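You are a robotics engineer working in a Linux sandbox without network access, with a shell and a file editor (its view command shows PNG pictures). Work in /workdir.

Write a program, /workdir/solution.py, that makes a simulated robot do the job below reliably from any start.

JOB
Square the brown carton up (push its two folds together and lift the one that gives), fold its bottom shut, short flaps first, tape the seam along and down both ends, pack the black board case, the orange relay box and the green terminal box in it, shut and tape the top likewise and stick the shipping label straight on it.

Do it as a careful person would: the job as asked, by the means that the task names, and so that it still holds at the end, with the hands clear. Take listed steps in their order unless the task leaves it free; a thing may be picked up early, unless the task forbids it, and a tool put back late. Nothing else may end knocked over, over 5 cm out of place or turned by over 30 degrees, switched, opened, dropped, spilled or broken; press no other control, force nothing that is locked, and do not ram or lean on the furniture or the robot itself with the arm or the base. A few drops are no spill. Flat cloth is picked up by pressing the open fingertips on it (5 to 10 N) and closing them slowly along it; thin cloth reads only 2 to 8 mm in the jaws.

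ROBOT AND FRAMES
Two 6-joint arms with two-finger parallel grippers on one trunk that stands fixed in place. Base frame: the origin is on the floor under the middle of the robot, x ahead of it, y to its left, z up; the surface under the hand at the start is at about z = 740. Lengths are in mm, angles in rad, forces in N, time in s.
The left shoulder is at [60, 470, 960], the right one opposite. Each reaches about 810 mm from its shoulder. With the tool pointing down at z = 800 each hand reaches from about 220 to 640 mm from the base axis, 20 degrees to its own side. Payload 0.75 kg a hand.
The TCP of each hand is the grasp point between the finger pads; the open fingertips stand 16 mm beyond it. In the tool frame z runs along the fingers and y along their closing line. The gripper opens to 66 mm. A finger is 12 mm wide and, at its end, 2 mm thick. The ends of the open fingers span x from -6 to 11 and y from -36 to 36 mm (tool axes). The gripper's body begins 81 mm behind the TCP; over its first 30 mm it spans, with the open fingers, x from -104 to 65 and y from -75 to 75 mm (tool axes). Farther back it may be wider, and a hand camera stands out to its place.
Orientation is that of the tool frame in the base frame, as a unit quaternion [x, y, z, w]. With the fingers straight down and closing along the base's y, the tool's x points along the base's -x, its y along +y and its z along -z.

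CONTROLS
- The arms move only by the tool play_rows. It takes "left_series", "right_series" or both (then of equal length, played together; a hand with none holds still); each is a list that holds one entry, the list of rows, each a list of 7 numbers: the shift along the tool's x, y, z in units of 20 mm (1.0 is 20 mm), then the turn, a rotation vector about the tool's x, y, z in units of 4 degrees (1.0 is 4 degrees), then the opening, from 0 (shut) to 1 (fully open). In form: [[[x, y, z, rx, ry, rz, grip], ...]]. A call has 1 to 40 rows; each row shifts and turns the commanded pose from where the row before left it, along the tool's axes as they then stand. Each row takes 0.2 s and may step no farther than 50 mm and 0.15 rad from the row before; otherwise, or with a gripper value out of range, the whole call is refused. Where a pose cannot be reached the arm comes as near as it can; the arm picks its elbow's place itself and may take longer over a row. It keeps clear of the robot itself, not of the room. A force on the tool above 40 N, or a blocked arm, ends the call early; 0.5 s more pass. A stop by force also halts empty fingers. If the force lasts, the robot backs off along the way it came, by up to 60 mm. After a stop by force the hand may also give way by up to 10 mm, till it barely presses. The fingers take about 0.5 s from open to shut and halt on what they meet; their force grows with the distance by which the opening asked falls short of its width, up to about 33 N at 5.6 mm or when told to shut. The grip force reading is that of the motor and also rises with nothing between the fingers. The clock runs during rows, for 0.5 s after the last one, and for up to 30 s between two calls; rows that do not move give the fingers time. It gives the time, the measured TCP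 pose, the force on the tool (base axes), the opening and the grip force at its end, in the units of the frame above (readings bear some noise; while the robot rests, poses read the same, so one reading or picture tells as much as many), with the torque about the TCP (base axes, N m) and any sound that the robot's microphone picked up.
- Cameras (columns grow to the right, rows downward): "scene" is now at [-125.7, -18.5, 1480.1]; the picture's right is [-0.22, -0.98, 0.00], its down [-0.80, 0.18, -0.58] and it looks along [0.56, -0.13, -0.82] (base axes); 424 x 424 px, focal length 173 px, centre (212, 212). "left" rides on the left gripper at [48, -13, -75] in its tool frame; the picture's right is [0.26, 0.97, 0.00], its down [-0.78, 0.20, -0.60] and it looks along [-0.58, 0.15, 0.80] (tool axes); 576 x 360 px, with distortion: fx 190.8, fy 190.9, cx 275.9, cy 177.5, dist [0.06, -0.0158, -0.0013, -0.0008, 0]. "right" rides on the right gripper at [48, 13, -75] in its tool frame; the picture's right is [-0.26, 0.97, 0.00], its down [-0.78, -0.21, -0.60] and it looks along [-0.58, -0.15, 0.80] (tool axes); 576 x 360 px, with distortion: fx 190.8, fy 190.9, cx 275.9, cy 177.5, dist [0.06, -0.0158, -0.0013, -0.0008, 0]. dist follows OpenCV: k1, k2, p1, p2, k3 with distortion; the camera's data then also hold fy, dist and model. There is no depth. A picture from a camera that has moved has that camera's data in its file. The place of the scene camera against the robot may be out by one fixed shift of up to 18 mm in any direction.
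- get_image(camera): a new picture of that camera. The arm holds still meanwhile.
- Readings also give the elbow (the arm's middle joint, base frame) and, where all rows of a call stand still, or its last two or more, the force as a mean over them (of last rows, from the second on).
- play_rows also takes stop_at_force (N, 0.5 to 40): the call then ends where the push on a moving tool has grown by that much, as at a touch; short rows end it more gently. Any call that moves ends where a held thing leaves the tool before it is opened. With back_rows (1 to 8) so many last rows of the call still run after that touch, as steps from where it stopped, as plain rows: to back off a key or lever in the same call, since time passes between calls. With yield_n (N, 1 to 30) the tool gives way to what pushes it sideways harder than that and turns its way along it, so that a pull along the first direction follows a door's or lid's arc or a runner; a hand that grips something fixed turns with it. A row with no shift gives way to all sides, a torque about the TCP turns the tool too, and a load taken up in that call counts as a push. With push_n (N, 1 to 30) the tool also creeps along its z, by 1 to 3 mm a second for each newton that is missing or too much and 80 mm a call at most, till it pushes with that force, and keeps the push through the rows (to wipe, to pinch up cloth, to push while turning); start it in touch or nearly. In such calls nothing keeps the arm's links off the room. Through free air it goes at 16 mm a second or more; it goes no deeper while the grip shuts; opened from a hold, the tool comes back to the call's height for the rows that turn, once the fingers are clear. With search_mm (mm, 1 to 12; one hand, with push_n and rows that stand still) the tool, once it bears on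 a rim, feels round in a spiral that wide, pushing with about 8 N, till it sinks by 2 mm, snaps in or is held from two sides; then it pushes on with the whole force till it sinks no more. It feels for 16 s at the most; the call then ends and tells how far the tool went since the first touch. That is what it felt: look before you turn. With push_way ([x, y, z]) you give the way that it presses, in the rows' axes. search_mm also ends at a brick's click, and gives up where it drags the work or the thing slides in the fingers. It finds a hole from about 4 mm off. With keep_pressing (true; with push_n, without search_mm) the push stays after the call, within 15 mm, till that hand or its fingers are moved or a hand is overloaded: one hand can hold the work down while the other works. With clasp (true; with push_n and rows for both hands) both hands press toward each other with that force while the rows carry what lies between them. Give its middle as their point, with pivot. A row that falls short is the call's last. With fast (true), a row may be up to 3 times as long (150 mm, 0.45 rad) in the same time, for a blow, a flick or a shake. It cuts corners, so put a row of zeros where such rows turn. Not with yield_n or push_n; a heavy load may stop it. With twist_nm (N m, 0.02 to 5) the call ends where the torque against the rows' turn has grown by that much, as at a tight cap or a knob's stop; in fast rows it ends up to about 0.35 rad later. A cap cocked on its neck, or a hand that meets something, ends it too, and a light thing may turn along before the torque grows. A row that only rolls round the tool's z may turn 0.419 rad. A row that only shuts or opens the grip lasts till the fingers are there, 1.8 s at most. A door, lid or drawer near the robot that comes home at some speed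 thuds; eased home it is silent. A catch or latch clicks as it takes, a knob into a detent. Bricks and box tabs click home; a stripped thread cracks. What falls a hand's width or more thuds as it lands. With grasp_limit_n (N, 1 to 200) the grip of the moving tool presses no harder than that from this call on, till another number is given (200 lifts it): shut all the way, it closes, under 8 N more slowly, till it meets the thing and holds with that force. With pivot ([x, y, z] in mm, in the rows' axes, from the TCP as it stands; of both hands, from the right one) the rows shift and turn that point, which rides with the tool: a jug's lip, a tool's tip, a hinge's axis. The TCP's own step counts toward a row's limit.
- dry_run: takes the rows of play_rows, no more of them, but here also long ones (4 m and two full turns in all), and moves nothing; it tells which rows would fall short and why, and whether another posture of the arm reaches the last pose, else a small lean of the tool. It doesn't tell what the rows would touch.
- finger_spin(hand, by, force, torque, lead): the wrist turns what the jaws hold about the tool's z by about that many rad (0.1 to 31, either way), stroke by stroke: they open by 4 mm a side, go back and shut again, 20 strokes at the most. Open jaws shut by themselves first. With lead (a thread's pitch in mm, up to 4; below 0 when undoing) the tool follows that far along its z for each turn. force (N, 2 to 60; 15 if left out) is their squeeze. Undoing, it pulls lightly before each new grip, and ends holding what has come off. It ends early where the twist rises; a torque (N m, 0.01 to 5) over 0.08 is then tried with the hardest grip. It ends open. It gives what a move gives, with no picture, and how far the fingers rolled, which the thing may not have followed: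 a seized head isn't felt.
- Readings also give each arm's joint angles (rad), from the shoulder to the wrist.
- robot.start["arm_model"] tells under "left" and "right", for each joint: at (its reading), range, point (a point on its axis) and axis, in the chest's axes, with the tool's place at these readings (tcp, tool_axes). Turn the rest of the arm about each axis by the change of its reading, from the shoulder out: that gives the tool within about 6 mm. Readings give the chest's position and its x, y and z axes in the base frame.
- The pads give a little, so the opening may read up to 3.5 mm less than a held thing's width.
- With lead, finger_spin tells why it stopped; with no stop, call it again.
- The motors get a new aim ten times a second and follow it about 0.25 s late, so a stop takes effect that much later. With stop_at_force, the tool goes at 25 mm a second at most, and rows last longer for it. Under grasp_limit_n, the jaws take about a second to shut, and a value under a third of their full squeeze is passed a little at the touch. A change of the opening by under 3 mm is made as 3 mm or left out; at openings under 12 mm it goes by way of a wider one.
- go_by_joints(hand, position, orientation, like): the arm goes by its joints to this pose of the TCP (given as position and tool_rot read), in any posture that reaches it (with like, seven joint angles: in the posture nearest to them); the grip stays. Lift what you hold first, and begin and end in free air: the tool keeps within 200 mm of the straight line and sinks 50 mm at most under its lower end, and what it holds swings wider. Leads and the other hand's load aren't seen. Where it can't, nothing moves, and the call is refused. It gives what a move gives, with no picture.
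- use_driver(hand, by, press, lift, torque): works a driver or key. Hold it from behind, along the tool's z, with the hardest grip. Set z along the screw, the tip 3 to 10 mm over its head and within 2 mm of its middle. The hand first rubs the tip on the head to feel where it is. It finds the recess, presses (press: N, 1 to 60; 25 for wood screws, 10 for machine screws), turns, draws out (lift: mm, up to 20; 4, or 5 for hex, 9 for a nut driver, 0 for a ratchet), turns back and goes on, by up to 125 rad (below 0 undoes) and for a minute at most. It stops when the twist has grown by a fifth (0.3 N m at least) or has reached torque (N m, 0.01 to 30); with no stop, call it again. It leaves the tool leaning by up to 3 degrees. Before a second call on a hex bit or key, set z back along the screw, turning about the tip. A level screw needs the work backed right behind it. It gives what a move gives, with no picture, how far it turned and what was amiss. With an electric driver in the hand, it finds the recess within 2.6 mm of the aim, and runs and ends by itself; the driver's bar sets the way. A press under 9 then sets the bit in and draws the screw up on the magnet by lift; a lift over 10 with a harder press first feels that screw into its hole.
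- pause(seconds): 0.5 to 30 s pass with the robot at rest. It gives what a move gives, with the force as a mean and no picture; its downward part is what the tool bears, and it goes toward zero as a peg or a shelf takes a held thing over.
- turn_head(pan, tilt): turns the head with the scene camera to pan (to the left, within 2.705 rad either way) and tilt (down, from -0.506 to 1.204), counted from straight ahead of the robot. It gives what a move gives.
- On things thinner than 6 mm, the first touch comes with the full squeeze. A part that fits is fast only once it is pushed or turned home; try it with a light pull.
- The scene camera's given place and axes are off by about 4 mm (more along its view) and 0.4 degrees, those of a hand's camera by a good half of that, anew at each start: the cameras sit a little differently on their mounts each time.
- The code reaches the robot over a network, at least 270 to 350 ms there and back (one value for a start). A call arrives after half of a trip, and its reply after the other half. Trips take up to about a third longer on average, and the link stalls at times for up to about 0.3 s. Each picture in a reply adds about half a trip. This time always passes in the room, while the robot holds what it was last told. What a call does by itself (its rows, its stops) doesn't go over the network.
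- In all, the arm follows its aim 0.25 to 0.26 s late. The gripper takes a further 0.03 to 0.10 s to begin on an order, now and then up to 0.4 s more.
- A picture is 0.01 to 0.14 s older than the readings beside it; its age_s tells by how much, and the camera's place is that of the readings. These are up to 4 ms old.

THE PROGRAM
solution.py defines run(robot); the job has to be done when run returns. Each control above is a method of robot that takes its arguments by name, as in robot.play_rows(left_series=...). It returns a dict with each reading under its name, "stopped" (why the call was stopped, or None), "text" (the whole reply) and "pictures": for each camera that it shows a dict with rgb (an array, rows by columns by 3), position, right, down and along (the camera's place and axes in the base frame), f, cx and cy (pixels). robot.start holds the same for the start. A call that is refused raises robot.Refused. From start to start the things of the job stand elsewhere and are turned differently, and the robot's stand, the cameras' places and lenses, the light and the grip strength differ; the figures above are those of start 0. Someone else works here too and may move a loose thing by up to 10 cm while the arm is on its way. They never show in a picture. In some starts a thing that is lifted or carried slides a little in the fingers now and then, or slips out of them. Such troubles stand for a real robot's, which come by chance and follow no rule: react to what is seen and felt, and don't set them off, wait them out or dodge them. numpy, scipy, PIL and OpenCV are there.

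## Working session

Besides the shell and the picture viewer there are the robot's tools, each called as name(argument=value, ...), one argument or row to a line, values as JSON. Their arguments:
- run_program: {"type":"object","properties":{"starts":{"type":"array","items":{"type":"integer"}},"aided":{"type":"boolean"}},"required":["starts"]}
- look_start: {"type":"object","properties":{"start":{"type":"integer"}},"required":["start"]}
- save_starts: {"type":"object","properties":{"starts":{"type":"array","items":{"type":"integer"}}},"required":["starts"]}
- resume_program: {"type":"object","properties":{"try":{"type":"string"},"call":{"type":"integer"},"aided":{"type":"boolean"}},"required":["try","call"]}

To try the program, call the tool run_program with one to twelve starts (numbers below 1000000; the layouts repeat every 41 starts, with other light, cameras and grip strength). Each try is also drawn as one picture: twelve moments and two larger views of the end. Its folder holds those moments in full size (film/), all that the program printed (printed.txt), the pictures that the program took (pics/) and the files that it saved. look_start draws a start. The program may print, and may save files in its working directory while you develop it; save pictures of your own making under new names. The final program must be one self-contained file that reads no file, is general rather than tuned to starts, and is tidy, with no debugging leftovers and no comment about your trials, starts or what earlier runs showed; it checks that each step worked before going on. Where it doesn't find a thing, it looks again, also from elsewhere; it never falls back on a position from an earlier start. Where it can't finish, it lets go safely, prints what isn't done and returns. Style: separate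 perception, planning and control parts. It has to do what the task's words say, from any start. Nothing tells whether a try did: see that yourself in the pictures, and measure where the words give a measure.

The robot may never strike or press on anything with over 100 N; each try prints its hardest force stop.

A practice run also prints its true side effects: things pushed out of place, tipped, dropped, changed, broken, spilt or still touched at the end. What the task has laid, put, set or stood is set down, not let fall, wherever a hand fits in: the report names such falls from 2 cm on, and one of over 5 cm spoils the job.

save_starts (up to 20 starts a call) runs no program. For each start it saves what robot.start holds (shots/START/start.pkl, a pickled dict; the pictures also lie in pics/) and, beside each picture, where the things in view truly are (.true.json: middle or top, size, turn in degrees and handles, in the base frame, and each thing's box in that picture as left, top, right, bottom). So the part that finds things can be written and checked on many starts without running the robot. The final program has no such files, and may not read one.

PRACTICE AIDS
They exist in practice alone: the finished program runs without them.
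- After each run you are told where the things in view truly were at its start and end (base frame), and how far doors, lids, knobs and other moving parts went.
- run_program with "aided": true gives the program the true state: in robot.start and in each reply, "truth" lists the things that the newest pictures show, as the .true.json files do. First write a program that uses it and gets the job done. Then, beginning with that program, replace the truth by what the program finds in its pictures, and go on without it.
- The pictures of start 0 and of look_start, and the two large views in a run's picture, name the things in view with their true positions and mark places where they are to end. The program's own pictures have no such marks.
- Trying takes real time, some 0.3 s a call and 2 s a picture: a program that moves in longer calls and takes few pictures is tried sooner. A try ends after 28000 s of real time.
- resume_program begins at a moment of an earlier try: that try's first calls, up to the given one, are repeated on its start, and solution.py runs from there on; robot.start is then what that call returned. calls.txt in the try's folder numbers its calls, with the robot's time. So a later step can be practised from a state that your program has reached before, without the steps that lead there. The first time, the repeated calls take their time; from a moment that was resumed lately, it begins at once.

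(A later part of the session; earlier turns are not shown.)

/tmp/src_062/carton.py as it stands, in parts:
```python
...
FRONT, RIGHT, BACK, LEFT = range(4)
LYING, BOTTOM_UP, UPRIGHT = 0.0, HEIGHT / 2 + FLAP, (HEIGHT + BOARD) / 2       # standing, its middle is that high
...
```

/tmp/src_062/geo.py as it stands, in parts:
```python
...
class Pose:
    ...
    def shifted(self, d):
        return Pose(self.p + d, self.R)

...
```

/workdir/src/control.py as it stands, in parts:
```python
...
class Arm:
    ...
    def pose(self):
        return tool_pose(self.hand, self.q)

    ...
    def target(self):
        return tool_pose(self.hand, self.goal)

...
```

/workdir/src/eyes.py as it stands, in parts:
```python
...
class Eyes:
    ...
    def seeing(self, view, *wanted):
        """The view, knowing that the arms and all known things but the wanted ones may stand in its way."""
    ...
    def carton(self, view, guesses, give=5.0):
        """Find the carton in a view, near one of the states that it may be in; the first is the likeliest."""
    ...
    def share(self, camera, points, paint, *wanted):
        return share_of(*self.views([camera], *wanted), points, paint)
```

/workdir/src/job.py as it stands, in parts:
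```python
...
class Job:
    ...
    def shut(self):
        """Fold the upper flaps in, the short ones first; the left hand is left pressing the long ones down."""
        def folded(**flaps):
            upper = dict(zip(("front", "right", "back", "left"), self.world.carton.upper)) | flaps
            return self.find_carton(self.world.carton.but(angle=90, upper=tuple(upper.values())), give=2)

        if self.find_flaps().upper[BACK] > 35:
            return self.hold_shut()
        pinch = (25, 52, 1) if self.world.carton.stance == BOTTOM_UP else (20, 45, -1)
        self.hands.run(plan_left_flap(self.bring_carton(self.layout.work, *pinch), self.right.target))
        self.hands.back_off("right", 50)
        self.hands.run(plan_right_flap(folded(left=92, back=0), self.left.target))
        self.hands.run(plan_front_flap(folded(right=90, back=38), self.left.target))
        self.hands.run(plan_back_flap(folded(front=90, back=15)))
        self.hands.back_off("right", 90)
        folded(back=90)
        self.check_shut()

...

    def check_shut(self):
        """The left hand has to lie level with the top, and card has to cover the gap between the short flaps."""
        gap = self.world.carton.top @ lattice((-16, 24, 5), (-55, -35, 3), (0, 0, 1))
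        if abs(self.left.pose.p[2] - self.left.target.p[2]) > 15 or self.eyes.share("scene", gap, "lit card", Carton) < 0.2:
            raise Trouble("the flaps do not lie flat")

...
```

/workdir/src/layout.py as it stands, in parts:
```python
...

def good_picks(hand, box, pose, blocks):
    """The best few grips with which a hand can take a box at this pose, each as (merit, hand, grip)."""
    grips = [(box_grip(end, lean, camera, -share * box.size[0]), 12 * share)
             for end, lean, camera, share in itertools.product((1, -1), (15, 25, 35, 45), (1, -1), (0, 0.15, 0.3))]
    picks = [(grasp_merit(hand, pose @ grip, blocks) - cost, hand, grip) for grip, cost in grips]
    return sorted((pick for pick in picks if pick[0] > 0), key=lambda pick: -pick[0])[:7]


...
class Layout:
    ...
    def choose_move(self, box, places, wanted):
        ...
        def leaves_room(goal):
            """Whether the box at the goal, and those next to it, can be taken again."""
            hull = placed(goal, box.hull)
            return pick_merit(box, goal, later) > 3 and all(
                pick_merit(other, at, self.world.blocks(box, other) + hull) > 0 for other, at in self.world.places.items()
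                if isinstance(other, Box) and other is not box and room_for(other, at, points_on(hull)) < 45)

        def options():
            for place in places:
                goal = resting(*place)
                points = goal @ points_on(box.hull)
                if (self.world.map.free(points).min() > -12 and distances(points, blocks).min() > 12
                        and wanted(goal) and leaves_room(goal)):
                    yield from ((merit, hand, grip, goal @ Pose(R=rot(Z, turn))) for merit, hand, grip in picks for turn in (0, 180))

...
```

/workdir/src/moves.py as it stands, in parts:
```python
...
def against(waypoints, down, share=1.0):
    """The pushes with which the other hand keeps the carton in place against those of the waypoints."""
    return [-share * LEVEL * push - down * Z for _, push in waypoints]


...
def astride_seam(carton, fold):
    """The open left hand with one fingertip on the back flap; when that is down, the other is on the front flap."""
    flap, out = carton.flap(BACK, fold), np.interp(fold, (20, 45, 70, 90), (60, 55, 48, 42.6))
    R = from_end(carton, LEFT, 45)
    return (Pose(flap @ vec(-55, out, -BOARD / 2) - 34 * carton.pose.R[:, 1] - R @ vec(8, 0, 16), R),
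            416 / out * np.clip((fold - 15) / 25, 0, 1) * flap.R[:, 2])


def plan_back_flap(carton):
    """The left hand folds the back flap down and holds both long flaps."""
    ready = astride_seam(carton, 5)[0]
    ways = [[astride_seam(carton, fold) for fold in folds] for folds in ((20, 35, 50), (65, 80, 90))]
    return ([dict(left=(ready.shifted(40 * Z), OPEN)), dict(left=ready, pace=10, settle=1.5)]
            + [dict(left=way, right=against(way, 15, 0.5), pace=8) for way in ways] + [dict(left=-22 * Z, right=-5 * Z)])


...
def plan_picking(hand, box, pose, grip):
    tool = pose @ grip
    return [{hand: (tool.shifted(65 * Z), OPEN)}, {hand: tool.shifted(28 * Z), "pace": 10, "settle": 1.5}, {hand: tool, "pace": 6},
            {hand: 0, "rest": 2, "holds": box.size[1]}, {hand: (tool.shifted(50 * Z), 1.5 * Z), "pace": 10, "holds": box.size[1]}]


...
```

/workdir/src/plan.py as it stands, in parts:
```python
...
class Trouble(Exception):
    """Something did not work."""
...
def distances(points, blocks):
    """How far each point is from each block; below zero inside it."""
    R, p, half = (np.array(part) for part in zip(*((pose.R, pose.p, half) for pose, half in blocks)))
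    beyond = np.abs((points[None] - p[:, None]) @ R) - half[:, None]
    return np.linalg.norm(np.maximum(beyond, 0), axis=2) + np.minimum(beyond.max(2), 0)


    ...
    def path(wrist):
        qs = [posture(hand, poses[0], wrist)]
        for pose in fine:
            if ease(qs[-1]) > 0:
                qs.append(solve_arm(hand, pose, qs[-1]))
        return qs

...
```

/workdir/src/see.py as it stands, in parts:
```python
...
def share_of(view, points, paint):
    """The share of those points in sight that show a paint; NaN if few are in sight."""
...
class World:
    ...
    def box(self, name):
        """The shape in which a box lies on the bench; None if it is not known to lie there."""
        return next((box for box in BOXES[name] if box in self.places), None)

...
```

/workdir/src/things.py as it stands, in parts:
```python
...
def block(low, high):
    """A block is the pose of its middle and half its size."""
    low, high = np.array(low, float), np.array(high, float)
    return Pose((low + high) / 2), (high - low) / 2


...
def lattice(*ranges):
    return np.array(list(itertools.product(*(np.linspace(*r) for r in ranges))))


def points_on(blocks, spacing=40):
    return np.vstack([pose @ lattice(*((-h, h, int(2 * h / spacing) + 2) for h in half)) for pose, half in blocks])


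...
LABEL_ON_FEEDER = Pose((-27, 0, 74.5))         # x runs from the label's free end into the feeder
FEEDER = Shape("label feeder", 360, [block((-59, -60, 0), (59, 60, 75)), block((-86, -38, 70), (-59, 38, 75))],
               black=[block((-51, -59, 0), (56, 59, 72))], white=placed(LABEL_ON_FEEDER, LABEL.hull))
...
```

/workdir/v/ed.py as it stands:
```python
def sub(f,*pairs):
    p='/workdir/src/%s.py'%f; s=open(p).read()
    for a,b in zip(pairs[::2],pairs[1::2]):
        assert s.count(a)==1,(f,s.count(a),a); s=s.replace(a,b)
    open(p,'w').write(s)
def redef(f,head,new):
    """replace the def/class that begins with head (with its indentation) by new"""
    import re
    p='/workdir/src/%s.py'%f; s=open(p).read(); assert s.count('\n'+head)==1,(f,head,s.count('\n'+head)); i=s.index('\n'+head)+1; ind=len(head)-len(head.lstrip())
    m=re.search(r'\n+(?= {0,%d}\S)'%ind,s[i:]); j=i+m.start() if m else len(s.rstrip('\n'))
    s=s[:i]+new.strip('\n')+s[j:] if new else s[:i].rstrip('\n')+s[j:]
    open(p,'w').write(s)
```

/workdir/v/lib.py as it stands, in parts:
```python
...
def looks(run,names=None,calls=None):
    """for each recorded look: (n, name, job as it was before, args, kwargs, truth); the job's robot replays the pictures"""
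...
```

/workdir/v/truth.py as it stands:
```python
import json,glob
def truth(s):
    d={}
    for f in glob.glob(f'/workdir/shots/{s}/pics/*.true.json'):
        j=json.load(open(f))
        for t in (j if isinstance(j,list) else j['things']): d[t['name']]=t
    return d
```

```bash
cd /workdir && for s in 0 4 6 7 9 10 11 12 15 16; do ./lg 66_$s 2>/dev/null | awk '/^@4 /{f=1} /^@5 /{f=0} f' | grep -E "B[BT]=|F[BT]=|LB=|RB=" | grep -E " (BB|FB)=" | cut -c1-150 | sed -E 's/\|.*//' | head -7; echo; done | head -60; ./lg 66_7 535 553 2>/dev/null | cut -c1-170| sed -E 's/\|(black|green|orange)[^A-Z]*//g'
```

```text
#170 L(458 -88 925) e(-3 -4 -2)1 F(2 -4 12) g3.0 
#178 L(457 -89 926) e(-4 -5 -1)1 F(1 6 11) g2.4 R(395 -225 972) e(3 -4 -1)1 F(-10 -5 3) 
#179 L(466 -86 930) e(-4 -5 2)1 F(-6 12 10) g2.4 BB=8 RB=87
#180 L(465 -87 928) e(-5 -6 1)1 F(-5 4 10) g2.4 R(416 -216 932) e(5 -4 1)1 F(-4 -2 8) FB=90
#182 L(472 -82 929) e(2 -1 1)0 BB=14
#194 L(399 -120 969) e(-2 -2 4)1 F(13 -11 7) R(417 -216 931) e(6 -3 0)1 F(-2 -4 15) BB=48
#195 L(389 -126 931) e(-10 -7 0)1 F(-1 -1 16) R(417 -216 931) e(6 -3 0)1 F(-2 -2 13) BB=90

#187 L(411 -93 928) e(-7 -5 2)2 F(-2 2 10) g2.6 
#192 L(410 -93 927) e(-7 -5 1)1 F(1 4 12) g2.4 R(350 -228 971) e(-0 -1 -2)0 F(-10 -4 3) 
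#193 L(418 -91 932) e(-7 -7 6)2 F(-7 15 10) g2.4 
#194 L(418 -92 932) e(-6 -7 6)2 F(-4 3 13) g2.4 R(371 -221 930) e(3 -2 -1)1 F(-4 -2 7) FB=90 LB=90 RB=90
#196 L(425 -87 929) e(0 -2 3)1 BB=14
#204 L(345 -130 959) e(-10 -4 -6)2 F(3 -1 9) R(371 -220 930) e(3 -1 -1)1 F(-3 -2 14) BB=61
#205 L(340 -133 930) e(-13 -6 -0)1 F(-2 -1 18) R(372 -221 930) e(4 -1 -1)1 F(-2 -2 14) BB=90

#170 L(420 -92 927) e(-6 -6 -1)2 F(-1 3 10) g2.7 
#177 L(419 -93 926) e(-7 -6 -1)1 F(1 7 9) g2.4 R(355 -226 972) e(-1 -1 -1)1 F(-10 -4 0) 
#178 L(428 -90 930) e(-5 -7 4)1 F(-5 12 11) g2.6 BB=8
#179 L(428 -91 929) e(-6 -7 3)1 F(-6 6 9) g2.4 R(377 -218 931) e(2 -1 -0)0 F(-6 -1 7) FB=90 LB=90
#181 L(428 -91 930) e(-6 -8 4)1 BB=15
#188 L(357 -125 962) e(-6 -3 -3)1 F(5 1 8) R(376 -218 931) e(2 -1 0)1 F(-7 -3 12) BB=58
#189 L(349 -129 930) e(-11 -6 -0)1 F(-2 2 15) R(377 -218 930) e(3 -1 -1)1 F(1 -2 14) BB=90

#175 L(415 -94 929) e(-6 -5 2)2 F(-2 1 12) g3.1 
#182 L(413 -94 929) e(-8 -5 2)1 F(1 6 11) g2.8 R(351 -227 973) e(0 -1 -0)0 F(-11 -4 3) 
#183 L(423 -91 933) e(-5 -6 7)2 F(-4 12 11) g2.5 BB=9
#184 L(422 -93 933) e(-7 -7 8)2 F(-6 8 12) g2.5 R(373 -219 931) e(4 -1 -0)0 F(-3 0 4) FB=90 LB=90 RB=90
#186 L(429 -88 931) e(0 -2 5)1 BB=14
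#198 L(351 -128 957) e(-8 -4 -8)1 F(0 8 5) R(373 -220 931) e(3 -2 -0)1 F(-6 -3 12) BB=60 BT=2
#199 L(348 -131 931) e(-10 -6 0)1 F(-2 2 17) R(374 -220 930) e(4 -2 -0)1 F(2 0 13) BB=90

#215 L(437 -76 955) e(4 2 0)1 F(-9 15 8) R(473 -182 979) e(1 -6 -5)1 F(0 -5 4) g2.5 
#216 L(440 -81 947) e(8 -3 26)4 F(3 -2 20) R(474 -182 979) e(2 -6 -5)1 F(2 -2 5) g2.5 FB=-9 LB=51
#229 L(428 -86 946) e(-6 -6 16)2 F(-9 11 6) g2.6 R(423 -240 963) e(12 -10 8)3 F(13 -5 8) 
#230 L(432 -83 946) e(-1 -3 16)2 F(2 -2 10) g3.2 R(420 -232 950) e(14 -1 29)5 F(-1 -4 35) FB=-4 RB=60
#234 L(435 -82 951) e(13 3 21)6 F(-3 11 22) g26.3 
#245 L(436 -82 951) e(14 4 21)6 F(6 5 21) g17.6 R(358 -232 971) e(1 -7 -3)1 F(-13 -8 4) 
#249 L(443 -80 953) e(10 1 18)4 F(-5 15 15) g4.2 BB=4 RB=64

#173 L(410 -92 927) e(-6 -4 -0)1 F(-1 1 10) g2.9 
#178 L(410 -92 926) e(-6 -4 -1)0 F(3 7 9) g2.4 R(344 -222 970) e(1 -2 -3)1 F(-10 -4 2) 
#179 L(418 -89 930) e(-6 -4 2)1 F(-6 16 10) g2.4 
#180 L(416 -90 930) e(-7 -5 2)1 F(-4 6 12) g2.4 R(367 -215 931) e(5 -2 -0)1 F(-5 -3 8) FB=90 LB=90 RB=90
#182 L(423 -85 928) e(-0 -0 0)0 BB=14
#189 L(346 -124 962) e(-8 -5 -3)2 F(4 -1 8) R(366 -215 931) e(4 -2 -0)1 F(0 -1 17) BB=56
#190 L(337 -128 929) e(-15 -8 -1)2 F(-6 8 14) R(367 -215 930) e(6 -2 -1)1 F(-2 -2 14) BB=90

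#160 L(411 -87 929) e(-6 -4 0)1 F(1 -3 10) g2.9 
#166 L(409 -87 928) e(-7 -4 -0)1 F(4 -3 11) g2.5 R(347 -223 973) e(-1 -0 -1)1 F(-10 -6 1) 
#167 L(420 -84 931) e(-5 -4 5)2 F(-5 14 10) g2.5 BB=9
#168 L(419 -85 932) e(-5 -5 6)1 F(-7 8 8) g2.5 R(367 -213 931) e(2 2 1)1 F(-3 -0 6) FB=90 LB=90 RB=90
#170 L(426 -81 931) e(1 -1 5)1 BB=14
#179 L(347 -125 960) e(-8 -3 -4)1 F(3 1 8) R(367 -213 931) e(2 3 -0)1 F(1 -2 17) BB=60
#180 L(341 -128 930) e(-12 -5 -0)1 F(-5 5 14) R(368 -212 930) e(2 3 -0)0 F(5 0 15) BB=90

#243 L(420 -103 925) e(-5 -3 -2)1 F(-0 0 9) g3.1 
#251 L(420 -102 924) e(-5 -3 -3)0 F(4 3 8) g2.7 R(353 -237 973) e(1 -3 -0)1 F(-11 -4 2) BB=36 FB=42
#252 L(427 -101 928) e(-6 -5 1)2 F(-6 14 8) g2.3 
#253 L(426 -102 929) e(-7 -5 2)1 F(-6 4 10) g2.3 R(376 -232 931) e(5 -4 0)1 F(-7 -2 6) FB=90
05:29:58
== 066_start7
#535 L(413 -91 856) e(-12 -11 3)2 F(-4 4 11) g2.5 R(360 -216 851) e(-6 3 -6)1 F(-9 -0 3) RT=86
#536 L(413 -92 857) e(-12 -11 4)2 g2.5 R(360 -216 848) e(-6 4 -9)2 F(-6 4 4)
#537 L(421 -87 857) e(-4 -7 4)1 
#538 L(388 -35 907) e(-8 -5 -1)1 g26.9 BT=-42 FT=-2 LT=51 RT=90 
#539 scene
*539 carton up (375 -173 -68) a90 (90 90 15 92) err(9 -3 -0 -10) a89 NO f0.38 s0.40 f0.20
#540 L(321 499 1265) e(-3 2 -2)0 FT=1 
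#541 scene
*541 carton up (377 -174 -62) a90 (90 90 5 92) err(5 -1 -0 0) a89 f0.66 s0.34 f0.30
#542 L(320 498 1266) e(-4 2 -2)0
#543 L(381 -100 953) e(-1 2 -1)0
#544 L(382 -103 955) e(-0 -1 0)1
#545 L(384 -107 931) e(2 -6 16)3
#546 L(383 -106 930) e(1 -4 15)2
#547 L(383 -106 930) e(1 -4 16)2
#548 L(383 -105 930) e(1 -4 15)2
!#549 L(379 -107 927) e(29 12 37)4 F(-2 2 -0) R(362 -219 846) e(-4 1 -10)2 F(2 1 0) stopped in row 5 (left hand): the force on the tool passed its limit a
!#552 auto pictures
! at play:1799 < move:1821 < perform:1992 < run:1996 < shut:2343
! Trouble: a move ended early: stopped in row 5 (left hand): the force on the tool passed its limit at 40 N (the readings are from after the stop); the commanded pose is 
#553 R(372 -246 902) e(-0 11 9)2 BT=-33 RT=43 
```

```bash
cd /workdir && ./lg 66_7 528 535 2>/dev/null | cut -c1-170| sed -E 's/\|(black|green|orange)[^A-Z]*//g'; ./lg 66_6 500 520 2>/dev/null | cut -c1-170| sed -E 's/\|(black|green|orange)[^A-Z]*//g'; cat src/carton.py; grep -n "def share_of" -A16 src/see.py src/vision.py
```

```text
05:30:16
== 066_start7
#528 R(434 -295 909) e(-0 2 -1)0 RT=84
#529 scene
*529 carton up (375 -173 -68) a91 (2 90 38 92) err(3 -2 -0 0) a89 f0.66 s0.38 f0.27
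#530 R(291 -252 910) e(-0 1 2)0
#531 R(292 -252 908) e(0 1 1)0
#532 R(292 -253 908) e(0 0 0)0
#533 L(409 -89 852) e(-8 -5 -0)1 F(-1 12 14) g3.1 R(351 -229 896) e(3 -2 -3)1 F(-6 -2 2) 
#534 L(411 -91 856) e(-14 -10 3)2 F(-6 11 12) g2.5 FT=8 RT=63 
#535 L(413 -91 856) e(-12 -11 3)2 F(-4 4 11) g2.5 R(360 -216 851) e(-6 3 -6)1 F(-9 -0 3) RT=86
05:30:16
== 066_start6
#500 R(462 -305 900) e(-0 0 0)0
#501 L(429 -83 858) e(-1 -2 2)0 F(-3 4 0) g2.4 R(435 -256 897) e(1 1 -1)0 F(15 -3 -0) RT=30 
#502 L(426 -85 857) e(-4 -4 2)1 F(1 -1 0) g2.4 R(414 -242 882) e(5 -3 2)1 F(15 -0 0) RT=54 
#503 L(426 -85 858) e(-4 -4 2)2 F(5 -6 1) g2.4 R(403 -239 846) e(-2 2 -0)0 F(3 -0 6) RT=99
#504 L(415 -91 854) e(-4 -5 1)2 F(-1 2 10) g3.2 FT=32
#505 R(430 -297 909) e(-2 2 -1)0 RT=84
#506 scene
*506 carton up (377 -173 -68) a91 (3 90 38 92) err(-2 -1 -0 1) a89 f0.71 s0.41 f0.37
#507 R(293 -251 910) e(-0 2 2)0
#508 R(292 -252 907) e(-1 0 -1)0
#509 R(292 -253 907) e(-0 -0 -1)0
#510 L(414 -92 854) e(-5 -6 1)1 F(5 1 9) g2.9 R(351 -231 896) e(3 -4 -3)1 F(-10 -2 0) FT=36
#511 L(416 -94 857) e(-12 -11 4)2 F(-6 12 12) g2.4 FT=8 RT=66 
#512 L(416 -94 857) e(-11 -12 4)2 F(-8 7 9) g2.4 R(360 -219 851) e(-7 1 -6)1 F(-10 -1 2) RT=87
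#513 L(417 -94 857) e(-11 -12 4)2 g2.4 R(360 -219 846) e(-7 1 -10)2 F(-7 1 5) RT=90
#514 L(423 -91 859) e(-4 -9 5)2 
#515 L(392 -36 906) e(-7 -4 -2)1 BT=-40 FT=1 LT=52 
#516 scene
*516 carton up (373 -177 -62) a90 (90 90 4 92) err(-0 -1 -0 0) a89 f0.74
#517 L(395 -34 907) e(-4 -2 -1)1 |carton (441 -141 790) y-62 t90
#518 L(381 -105 954) e(2 0 -0)0
#519 L(379 -106 955) e(-0 -1 0)0
#520 L(380 -109 929) e(0 -4 14)2
# ---------------------------------------------------------------- models: the carton
BENCH = 740.0                                  # height of the bench top
LENGTH, WIDTH, HEIGHT, BOARD, FLAP = 220.0, 150.0, 96.0, 3.2, 76.0
SUNK = 3.6                                     # a short flap's crease lies that much below a long flap's
FRONT, RIGHT, BACK, LEFT = range(4)
LYING, BOTTOM_UP, UPRIGHT = 0.0, HEIGHT / 2 + FLAP, (HEIGHT + BOARD) / 2       # standing, its middle is that high
OPEN_FLAPS, SHUT_FLAPS = (0.0,) * 4, (90.0,) * 4
WALL_AXES = np.column_stack([-X, Z, Y])


def resting(x, y, turn):
    return Pose((x, y, BENCH), rot(Z, turn))


def place_of(pose):
    """x, y and turn of a pose."""
    return vec(*pose.p[:2], np.degrees(np.arctan2(pose.R[1, 0], pose.R[0, 0])))


@dataclasses.dataclass
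class Carton:
    """The carton. Its pose lies in its middle: x to the right wall, y to the back wall, z to the upper flaps.

    Lying, it rests on its front wall, whose middle is the place, and its bottom flaps are the upper ones.
    angle is that of the front left corner. A flap's angle is 0 when open and 90 when shut."""
    place: np.ndarray
    stance: float = LYING
    angle: float = 2.0
    upper: tuple = OPEN_FLAPS

    def __post_init__(self):
        self.pose = resting(*self.place) @ Pose(self.stance * Z)
        if self.stance == LYING:
            self.pose = self.pose @ Pose(BOARD * Z, rot(X, 90)) @ Pose(WIDTH / 2 * rot(Z, self.angle)[:, 0])
        self.top = self.pose @ Pose(UPRIGHT * Z)

    def but(self, **changes):
        return dataclasses.replace(self, **changes)

    def wall(self, side):
        """The middle of a wall: x along its creases, y to its upper flap, z inward."""
        middle = WIDTH / 2 * rot(Z, self.angle)[:, 0] if side in (FRONT, BACK) else LENGTH / 2 * X
        heading = 180 * (side // 2) + self.angle * (side % 2)
        return self.pose @ Pose(middle if side in (RIGHT, BACK) else -middle, rot(Z, heading) @ WALL_AXES) @ Pose(-BOARD / 2 * Z)

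    def flap(self, side, fold, end=1):
        """The middle of the crease of an upper flap (end 1) or a lower one (-1), with the wall's axes folded along."""
        return self.wall(side) @ Pose(end * (HEIGHT / 2 - SUNK * (side % 2)) * Y, rot(X, end * fold))

    def blocks(self):
        """The twelve panels: wall, upper flap and lower flap of each side."""
        blocks = []
        for side, span in enumerate((LENGTH, WIDTH) * 2):
            blocks.append((self.wall(side), vec(span / 2, HEIGHT / 2 - SUNK * (side % 2), BOARD / 2)))
            for end, fold in ((1, self.upper[side]), (-1, 90 * (self.stance == UPRIGHT))):
                blocks.append((self.flap(side, fold, end) @ Pose(end * FLAP / 2 * Y), vec(span / 2 - 3, FLAP / 2, BOARD / 2)))
        return blocks

    def painted(self):
        return {"card": self.blocks()}
src/see.py:97:def share_of(view, points, paint):
src/see.py-98-    """The share of those points in sight that show a paint; NaN if few are in sight."""
src/see.py-99-    rgb, seen = view.colours(points, 12 if paint == "black" else 35)
src/see.py-100-    red, green, blue = rgb[seen].T
src/see.py-101-    shows = {"tape": blue < 0.36 * red, "lit tape": (blue < 0.3 * red) & (red > 125),
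src/see.py-102-             "lit card": (blue > 0.42 * red) & (blue < 0.7 * red) & (red > 115), "print": (blue > 0.75 * red) & (red > 80),
src/see.py-103-             "orange": green < 0.6 * red, "green": green > 1.3 * red, "black": (blue > 0.7 * red) & (red < 70)}[paint]
src/see.py-104-    return shows.mean() if seen.sum() > len(points) / 4 else np.nan
src/see.py-105-
src/see.py-106-
src/see.py-107-def tape_spots(carton):
src/see.py-108-    """Points that the tape has to cover: on the seam, on the left end and on the right end."""
src/see.py-109-    down = lattice((LENGTH / 2 + BOARD, 0, 1), (-8, 8, 3), (-42, -14, 6))
src/see.py-110-    return [carton.top @ points for points in (lattice((-100, 100, 21), (-8, 8, 3), (0, 0, 1)), down * vec(-1, 1, 1), down)]
src/see.py-111-
src/see.py-112-
src/see.py-113-def label_spots(share):
```

```bash
cd /workdir && cat v/lib.py v/ed.py; sed -n 120,169p src/dev.py
```

```text
import sys; sys.path.insert(0,'/workdir/v')
from truth import truth
import pickle,glob,time,types
for _f in open('/workdir/src/ORDER').read().split()+['dev']: exec(compile(open('/workdir/src/%s.py'%_f).read(),_f,'exec'))
def save(im,n='/workdir/v/a.png'): cv2.imwrite(n,im[:,:,::-1])
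def start(s): return pickle.load(open(f'/workdir/shots/{s}/start.pkl','rb'))
def overlay(v,painted,k=1.5,reach=4,spacing=6.):
    k=k*(3 if v.camera=='scene' else 1); im=cv2.resize(v.rgb.clip(0,255).astype(np.uint8),None,fx=k,fy=k,interpolation=cv2.INTER_CUBIC); px=lambda u:tuple(int(round(x)) for x in (u+.5)*k-.5)
    pts=[]
    for paint in painted:
        o=Outline(painted,paint,v.pose.p,v.hidden,spacing)
        if not len(o.points): continue
        pts.append(o.points)
        for u in v.project(o.points[(o.points-v.pose.p)@v.pose.R[:,2]>10]): cv2.circle(im,px(u),1,(255,0,0),-1)
        if len(PAINTS[paint])>1:
            uv,_,f,_=find_edges(v,v.pose,o,reach)
            for u in uv[f]: cv2.circle(im,px(u),1,(0,255,0),-1)
    if v.camera=='scene':
        k0=k/3; W,H=int(576*k0),int(360*k0); c=px(v.project(np.vstack(pts).mean(0))) if pts else (W,H); x=int(np.clip(c[0]-W//2,0,im.shape[1]-W)); y=int(np.clip(c[1]-H//2,0,im.shape[0]-H)); im=im[y:y+H,x:x+W]
    return np.ascontiguousarray(im)
def tile(ims,cols,name='/workdir/v/a.png'):
    H=min(i.shape[0] for i in ims); W=min(i.shape[1] for i in ims); ims=[i[:H,:W] for i in ims]
    while len(ims)%cols: ims.append(0*ims[0])
    save(np.vstack([np.hstack(ims[i:i+cols]) for i in range(0,len(ims),cols)]),name)
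def looks(run,names=None,calls=None):
    """for each recorded look: (n, name, job as it was before, args, kwargs, truth); the job's robot replays the pictures"""
    pics={}
    for r in records(run):
        if r[0]=='start': start0=r[2]
        if r[0]=='call' and r[2]=='get_image': pics[r[1]]=r[2:]; pics.pop(r[1]-45,None)
        if r[0]=='eye' and (names is None or r[2] in names) and (calls is None or r[1] in calls):
            _,n,name,n0,args,before,after,view=r; a,k=loads(args); tap=Tap(None,start0,pics,n0-view); job=Job(tap); restore(job,before)
            if view: a[0]=job.rig.look(a[0])
            job.after=loads(after)[2]
            yield n,name,job,a,k,{t['name']:t for t in (pics[n][2].get('truth') or [])} if n in pics else {}
__all__=[k for k in list(globals()) if not k.startswith('__')]
def sub(f,*pairs):
    p='/workdir/src/%s.py'%f; s=open(p).read()
    for a,b in zip(pairs[::2],pairs[1::2]):
        assert s.count(a)==1,(f,s.count(a),a); s=s.replace(a,b)
    open(p,'w').write(s)
def redef(f,head,new):
    """replace the def/class that begins with head (with its indentation) by new"""
    import re
    p='/workdir/src/%s.py'%f; s=open(p).read(); assert s.count('\n'+head)==1,(f,head,s.count('\n'+head)); i=s.index('\n'+head)+1; ind=len(head)-len(head.lstrip())
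    m=re.search(r'\n+(?= {0,%d}\S)'%ind,s[i:]); j=i+m.start() if m else len(s.rstrip('\n'))
    s=s[:i]+new.strip('\n')+s[j:] if new else s[:i].rstrip('\n')+s[j:]
    open(p,'w').write(s)
    def scored(name):
        g=globals()[name]; g=getattr(g,'plain',g)
        def w(*a,**k): r=g(*a,**k); scores.append('%s%.2f'%(name[0],r[1])); return r
        w.plain=g; globals()[name]=w
    for name in ('search','fit_carton','fit_thing','fit_gun_grip'): scored(name)
    def watch(name):
        g=getattr(eyes,name)
        def w(*a,**k):
            n0=tap.n; before=snapshot(job,False); t0=time.process_time(); scores.clear(); r=g(*a,**k)
            tap.put('eye',tap.n,name,n0,dumps(([x.camera if isinstance(x,View) else None if name=='calibrate' else x for x in a],k)),before,snapshot(job,False),bool(a) and isinstance(a[0],View))
            log('*%d %s'%(tap.n,name),told(name,a,r),'' if r is True or r is None or isinstance(r,Pose) else 'NO' if r is False or r is np.False_ else '' if r is np.True_ else np.round(r,2) if np.ndim(r)==0 and not isinstance(r,Carton) else '',*scores,'%.0fs'%(time.process_time()-t0) if time.process_time()-t0>2 else ''); return r
        setattr(eyes,name,w)
    for name in vars(Eyes):
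        if name not in('seeing','views') and not name.startswith('_'): watch(name)
    def say(*a): log('!',*a)
    globals()['print']=say; job.T,job.S=(lambda:T),(lambda:S)
    return S
def dev_run(robot,run=None,step=0,call=None,stop=None,tap=None):
    """run from the beginning of a step of an earlier try, replaying up to call"""
    global LOG
    LOG=open('log.txt','w') if robot else None
    state=None
    if run:
        old={}
        for r in records(run,call if call is not None else 10**9):
            if r[0]=='start': start=r[2]
            if r[0]=='step' and r[2]==step: n,state=r[1],r[3]; old={}; 
            if r[0]=='call' and state and (call is not None or robot is None): old[r[1]]=r[2:]
        tap=Tap(robot,start,old,n); tap.put('parent',n,run)
    else: tap=Tap(robot,robot.start); tap.put('start',0,robot.start)
    job=Job(tap); S=instrument(job,tap)
    if state: restore(job,state)
    steps=job.steps()
    def marked(i,what,f):
        first=[True]
        def w():
            if first: first.pop(); tap.put('step',tap.n,i,snapshot(job))
            log('@%d %s (#%d, %.0f s, cpu %.0f)'%(i,what,tap.n,S['t'],time.process_time()))
            if i==stop: raise SystemExit
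            try: f()
            except Trouble:
                log('! at',' < '.join('%s:%d'%(x.name,x.lineno) for x in traceback.extract_tb(__import__('sys').exc_info()[2])[::-1] if x.name not in('w','call'))[:170]); raise
            if i==1: log('* layout',*(I_(getattr(job.layout,k)) for k in('flat','work','pack')))
        return what,w
    job.steps=lambda:[marked(i,*s) for i,s in enumerate(steps)][step:]
    try: globals().get('experiment',Job.run)(job)
    except SystemExit as e: log('! exit',e)
    except Exception: log('!',traceback.format_exc()); raise
    log('@end (#%d, %.0f s, cpu %.0f)'%(tap.n,S['t'],time.process_time()))
    return job
```

```bash
cd /workdir && cat > /tmp/t1.py <<'E'
import sys; sys.path.insert(0,'/workdir/v')
from lib import *
for run in ['67_15']+['66_%d'%s for s in (0,4,6,7,9,10,11,12,16)]:
    out=[]
    for n,name,job,a,k,T in looks(run,['carton']):
        g=a[1][0]
        if len(a[1])==1 and g.upper[FRONT]==90 and g.upper[BACK]==15 and a[0].camera=='scene':
            c=job.after.carton; v=job.eyes.seeing(a[0],Carton)
            gap = c.top @ lattice((-16, 24, 5), (-55, -35, 3), (0, 0, 1))
            tn='brown carton %s flap'%('back top' if c.stance==UPRIGHT else 'front bottom')
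            out.append('#%d %s %.2f true %s back %.0f'%(n,'T' if c.stance==UPRIGHT else 'B',share_of(v,gap,'lit card'),T.get(tn,{}).get('now'),c.upper[BACK]))
    print(run,'; '.join(out))
E
timeout 500 python3 /tmp/t1.py
```

```text
67_15 #181 B 1.00 true 90.3 back 16; #530 T 1.00 true 90.3 back 16
66_0 #184 B 1.00 true 90.3 back 17
66_4 #198 B 1.00 true 90.3 back 15; #541 T 0.00 true -39.0 back 5
66_6 #183 B 1.00 true 90.3 back 14; #516 T 0.00 true -39.3 back 4; #574 T 1.00 true -34.2 back 15; #576 T 0.07 true -34.2 back 6; #647 T 0.00 true -33.6 back 7
66_7 #188 B 1.00 true 90.3 back 15; #539 T 0.00 true -41.7 back 15; #541 T 0.00 true -40.4 back 5; #601 T 0.00 true -32.2 back 7; #692 T 1.00 true -32.9 back 15; #694 T 0.33 true -32.8 back 6
66_9 #266 B 0.00 true 4.0 back 15; #268 B 0.00 true 3.9 back 15
66_10 #184 B 1.00 true 90.3 back 16; #563 T 0.00 true -31.8 back 13; #629 T 0.00 true -31.8 back 12; #694 T 0.79 true -41.3 back 15; #696 T 0.20 true -31.8 back 4
66_11 #172 B 1.00 true 90.3 back 15; #701 T 1.00 true 90.3 back 15
66_12 #257 B 1.00 true 90.3 back 15; #633 T 0.07 true -31.6 back 12; #702 T 0.00 true -31.6 back 11; #780 T 0.79 true -31.6 back 15; #782 T 0.00 true -31.7 back 15; #852 T 0.00 true -31.6 back 9
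66_16 #181 B 1.00 true 90.3 back 17; #600 T 0.00 true -37.3 back 5; #672 T 0.13 true -34.2 back 8; #746 T 0.20 true -33.6 back 8
```

```bash
cd /workdir && cat > /tmp/e.py <<'E'
import sys; sys.path.insert(0,'v')
from ed import *
sub('things','block((-86, -38, 70), (-59, 38, 75))]','block((-86, -38, 55), (-59, 38, 75))]')
sub('layout','''    """The best few grips with which a hand can take a box at this pose, each as (merit, hand, grip)."""
''','''    """The best few grips with which a hand can take a box at this pose and lift it, each as (merit, hand, grip)."""
    if headroom(box, pose, blocks) < 2:
        return []
''','''def good_picks(''','''def headroom(box, pose, blocks):
    """How near a box comes to the blocks when it is lifted."""
    return distances(pose.shifted(60 * Z) @ points_on(box.hull, 15), blocks).min()


def good_picks(''','''                        and wanted(goal) and leaves_room(goal)):''','''                        and headroom(box, goal, blocks) > 12 and wanted(goal) and leaves_room(goal)):''')
sub('moves','''{hand: tool.shifted(28 * Z), "pace": 10, "settle": 1.5}, {hand: tool, "pace": 6},
            {hand: 0,''','''{hand: tool.shifted(28 * Z), "pace": 10, "settle": 1.5},
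            {hand: tool, "pace": 6, "within": 7}, {hand: 0,''',
''' "rest": 2, "holds": box.size[1]}, {hand: (tool.shifted(50 * Z), 1.5 * Z)''',''' "rest": 2, "holds": box.size[1]},
            {hand: (tool.shifted(50 * Z), 1.5 * Z)''',
'''    ready = astride_seam(carton, 5)[0]''','''    ready = astride_seam(carton, min(5, carton.upper[BACK] - 10))[0]''',
'''dict(left=ready, pace=10, settle=1.5)]
            + [dict(left=way, right=against(way, 15, 0.5)''','''dict(left=ready, pace=10, within=9), dict(left=ready, settle=1.5)]
            + [dict(left=way, right=against(way, 15, 0.5)''')
sub('job','''        self.hands.run(plan_back_flap(folded(front=90, back=15)))''','''        if not self.gap_covered():
            raise Trouble("the front flap is not down")
        self.hands.run(plan_back_flap(folded(front=90, back=15)))''')
redef('job','    def check_shut(self):','''
    def gap_covered(self):
        """Whether the front flap is seen to cover the gap between the short ones."""
        gap = self.world.carton.top @ lattice((-16, 24, 5), (-55, -35, 3), (0, 0, 1))
        return not self.eyes.share("scene", gap, "lit card", Carton) < 0.5

    def check_shut(self):
        if abs(self.left.pose.p[2] - self.left.target.p[2]) > 15 or not self.gap_covered():
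            raise Trouble("the flaps do not lie flat")
''')
E
python3 /tmp/e.py && ./mk && v/aud 0 3 5 12 17 22 28 35
```

```text
05:31:05 2710 lines
0 (450 -180 -90) 1276s cpu10 flat(435 -190 -72) work(425 -170 -65) pack(435 -255 -110) Dlr Gs o:L(400 110 -60) b:L(395 -35 135) o:L(395 -35 -25) g:L(380 -35 155) | square up/q3 left=2 stick on/label left=-4
3 (346 -207 -80) 1260s cpu19 flat(360 -210 -68) work(345 -190 -71) Dlr g:L(540 150 180) | stick on/stand left=-3 stick on/label left=-4
5 (473 -55 -125) 1299s cpu9 flat(405 -130 -72) work(385 -170 -65) Dlr Gs Dlr o:L(360 150 150) | stick on/label left=-3
12 (473 -225 -75) 1285s cpu10 flat(405 -190 -68) work(395 -180 -65) pack(395 -255 -110) Dr Gs o:L(380 110 30) g:L(400 190 150) | stick on/label left=-4
17 (426 -135 -90) 1261s cpu9 flat(405 -130 -72) work(385 -170 -65) Dlr Gs o:L(400 110 -60) | stick on/label left=-3
22 (423 -130 -72) 1229s cpu8 flat(405 -130 -72) work(385 -170 -65) Gs o:L(340 170 30) | stick on/label left=-3
28 (374 -68 -69) 1252s cpu8 flat(405 -130 -72) work(385 -170 -65) Dr Gs o:L(300 150 30) | stick on/label left=-3
35 (362 -175 -94) 1260s cpu9 flat(405 -190 -68) work(385 -180 -65) Dlr g:L(520 130 0) | stick on/label left=-3
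```

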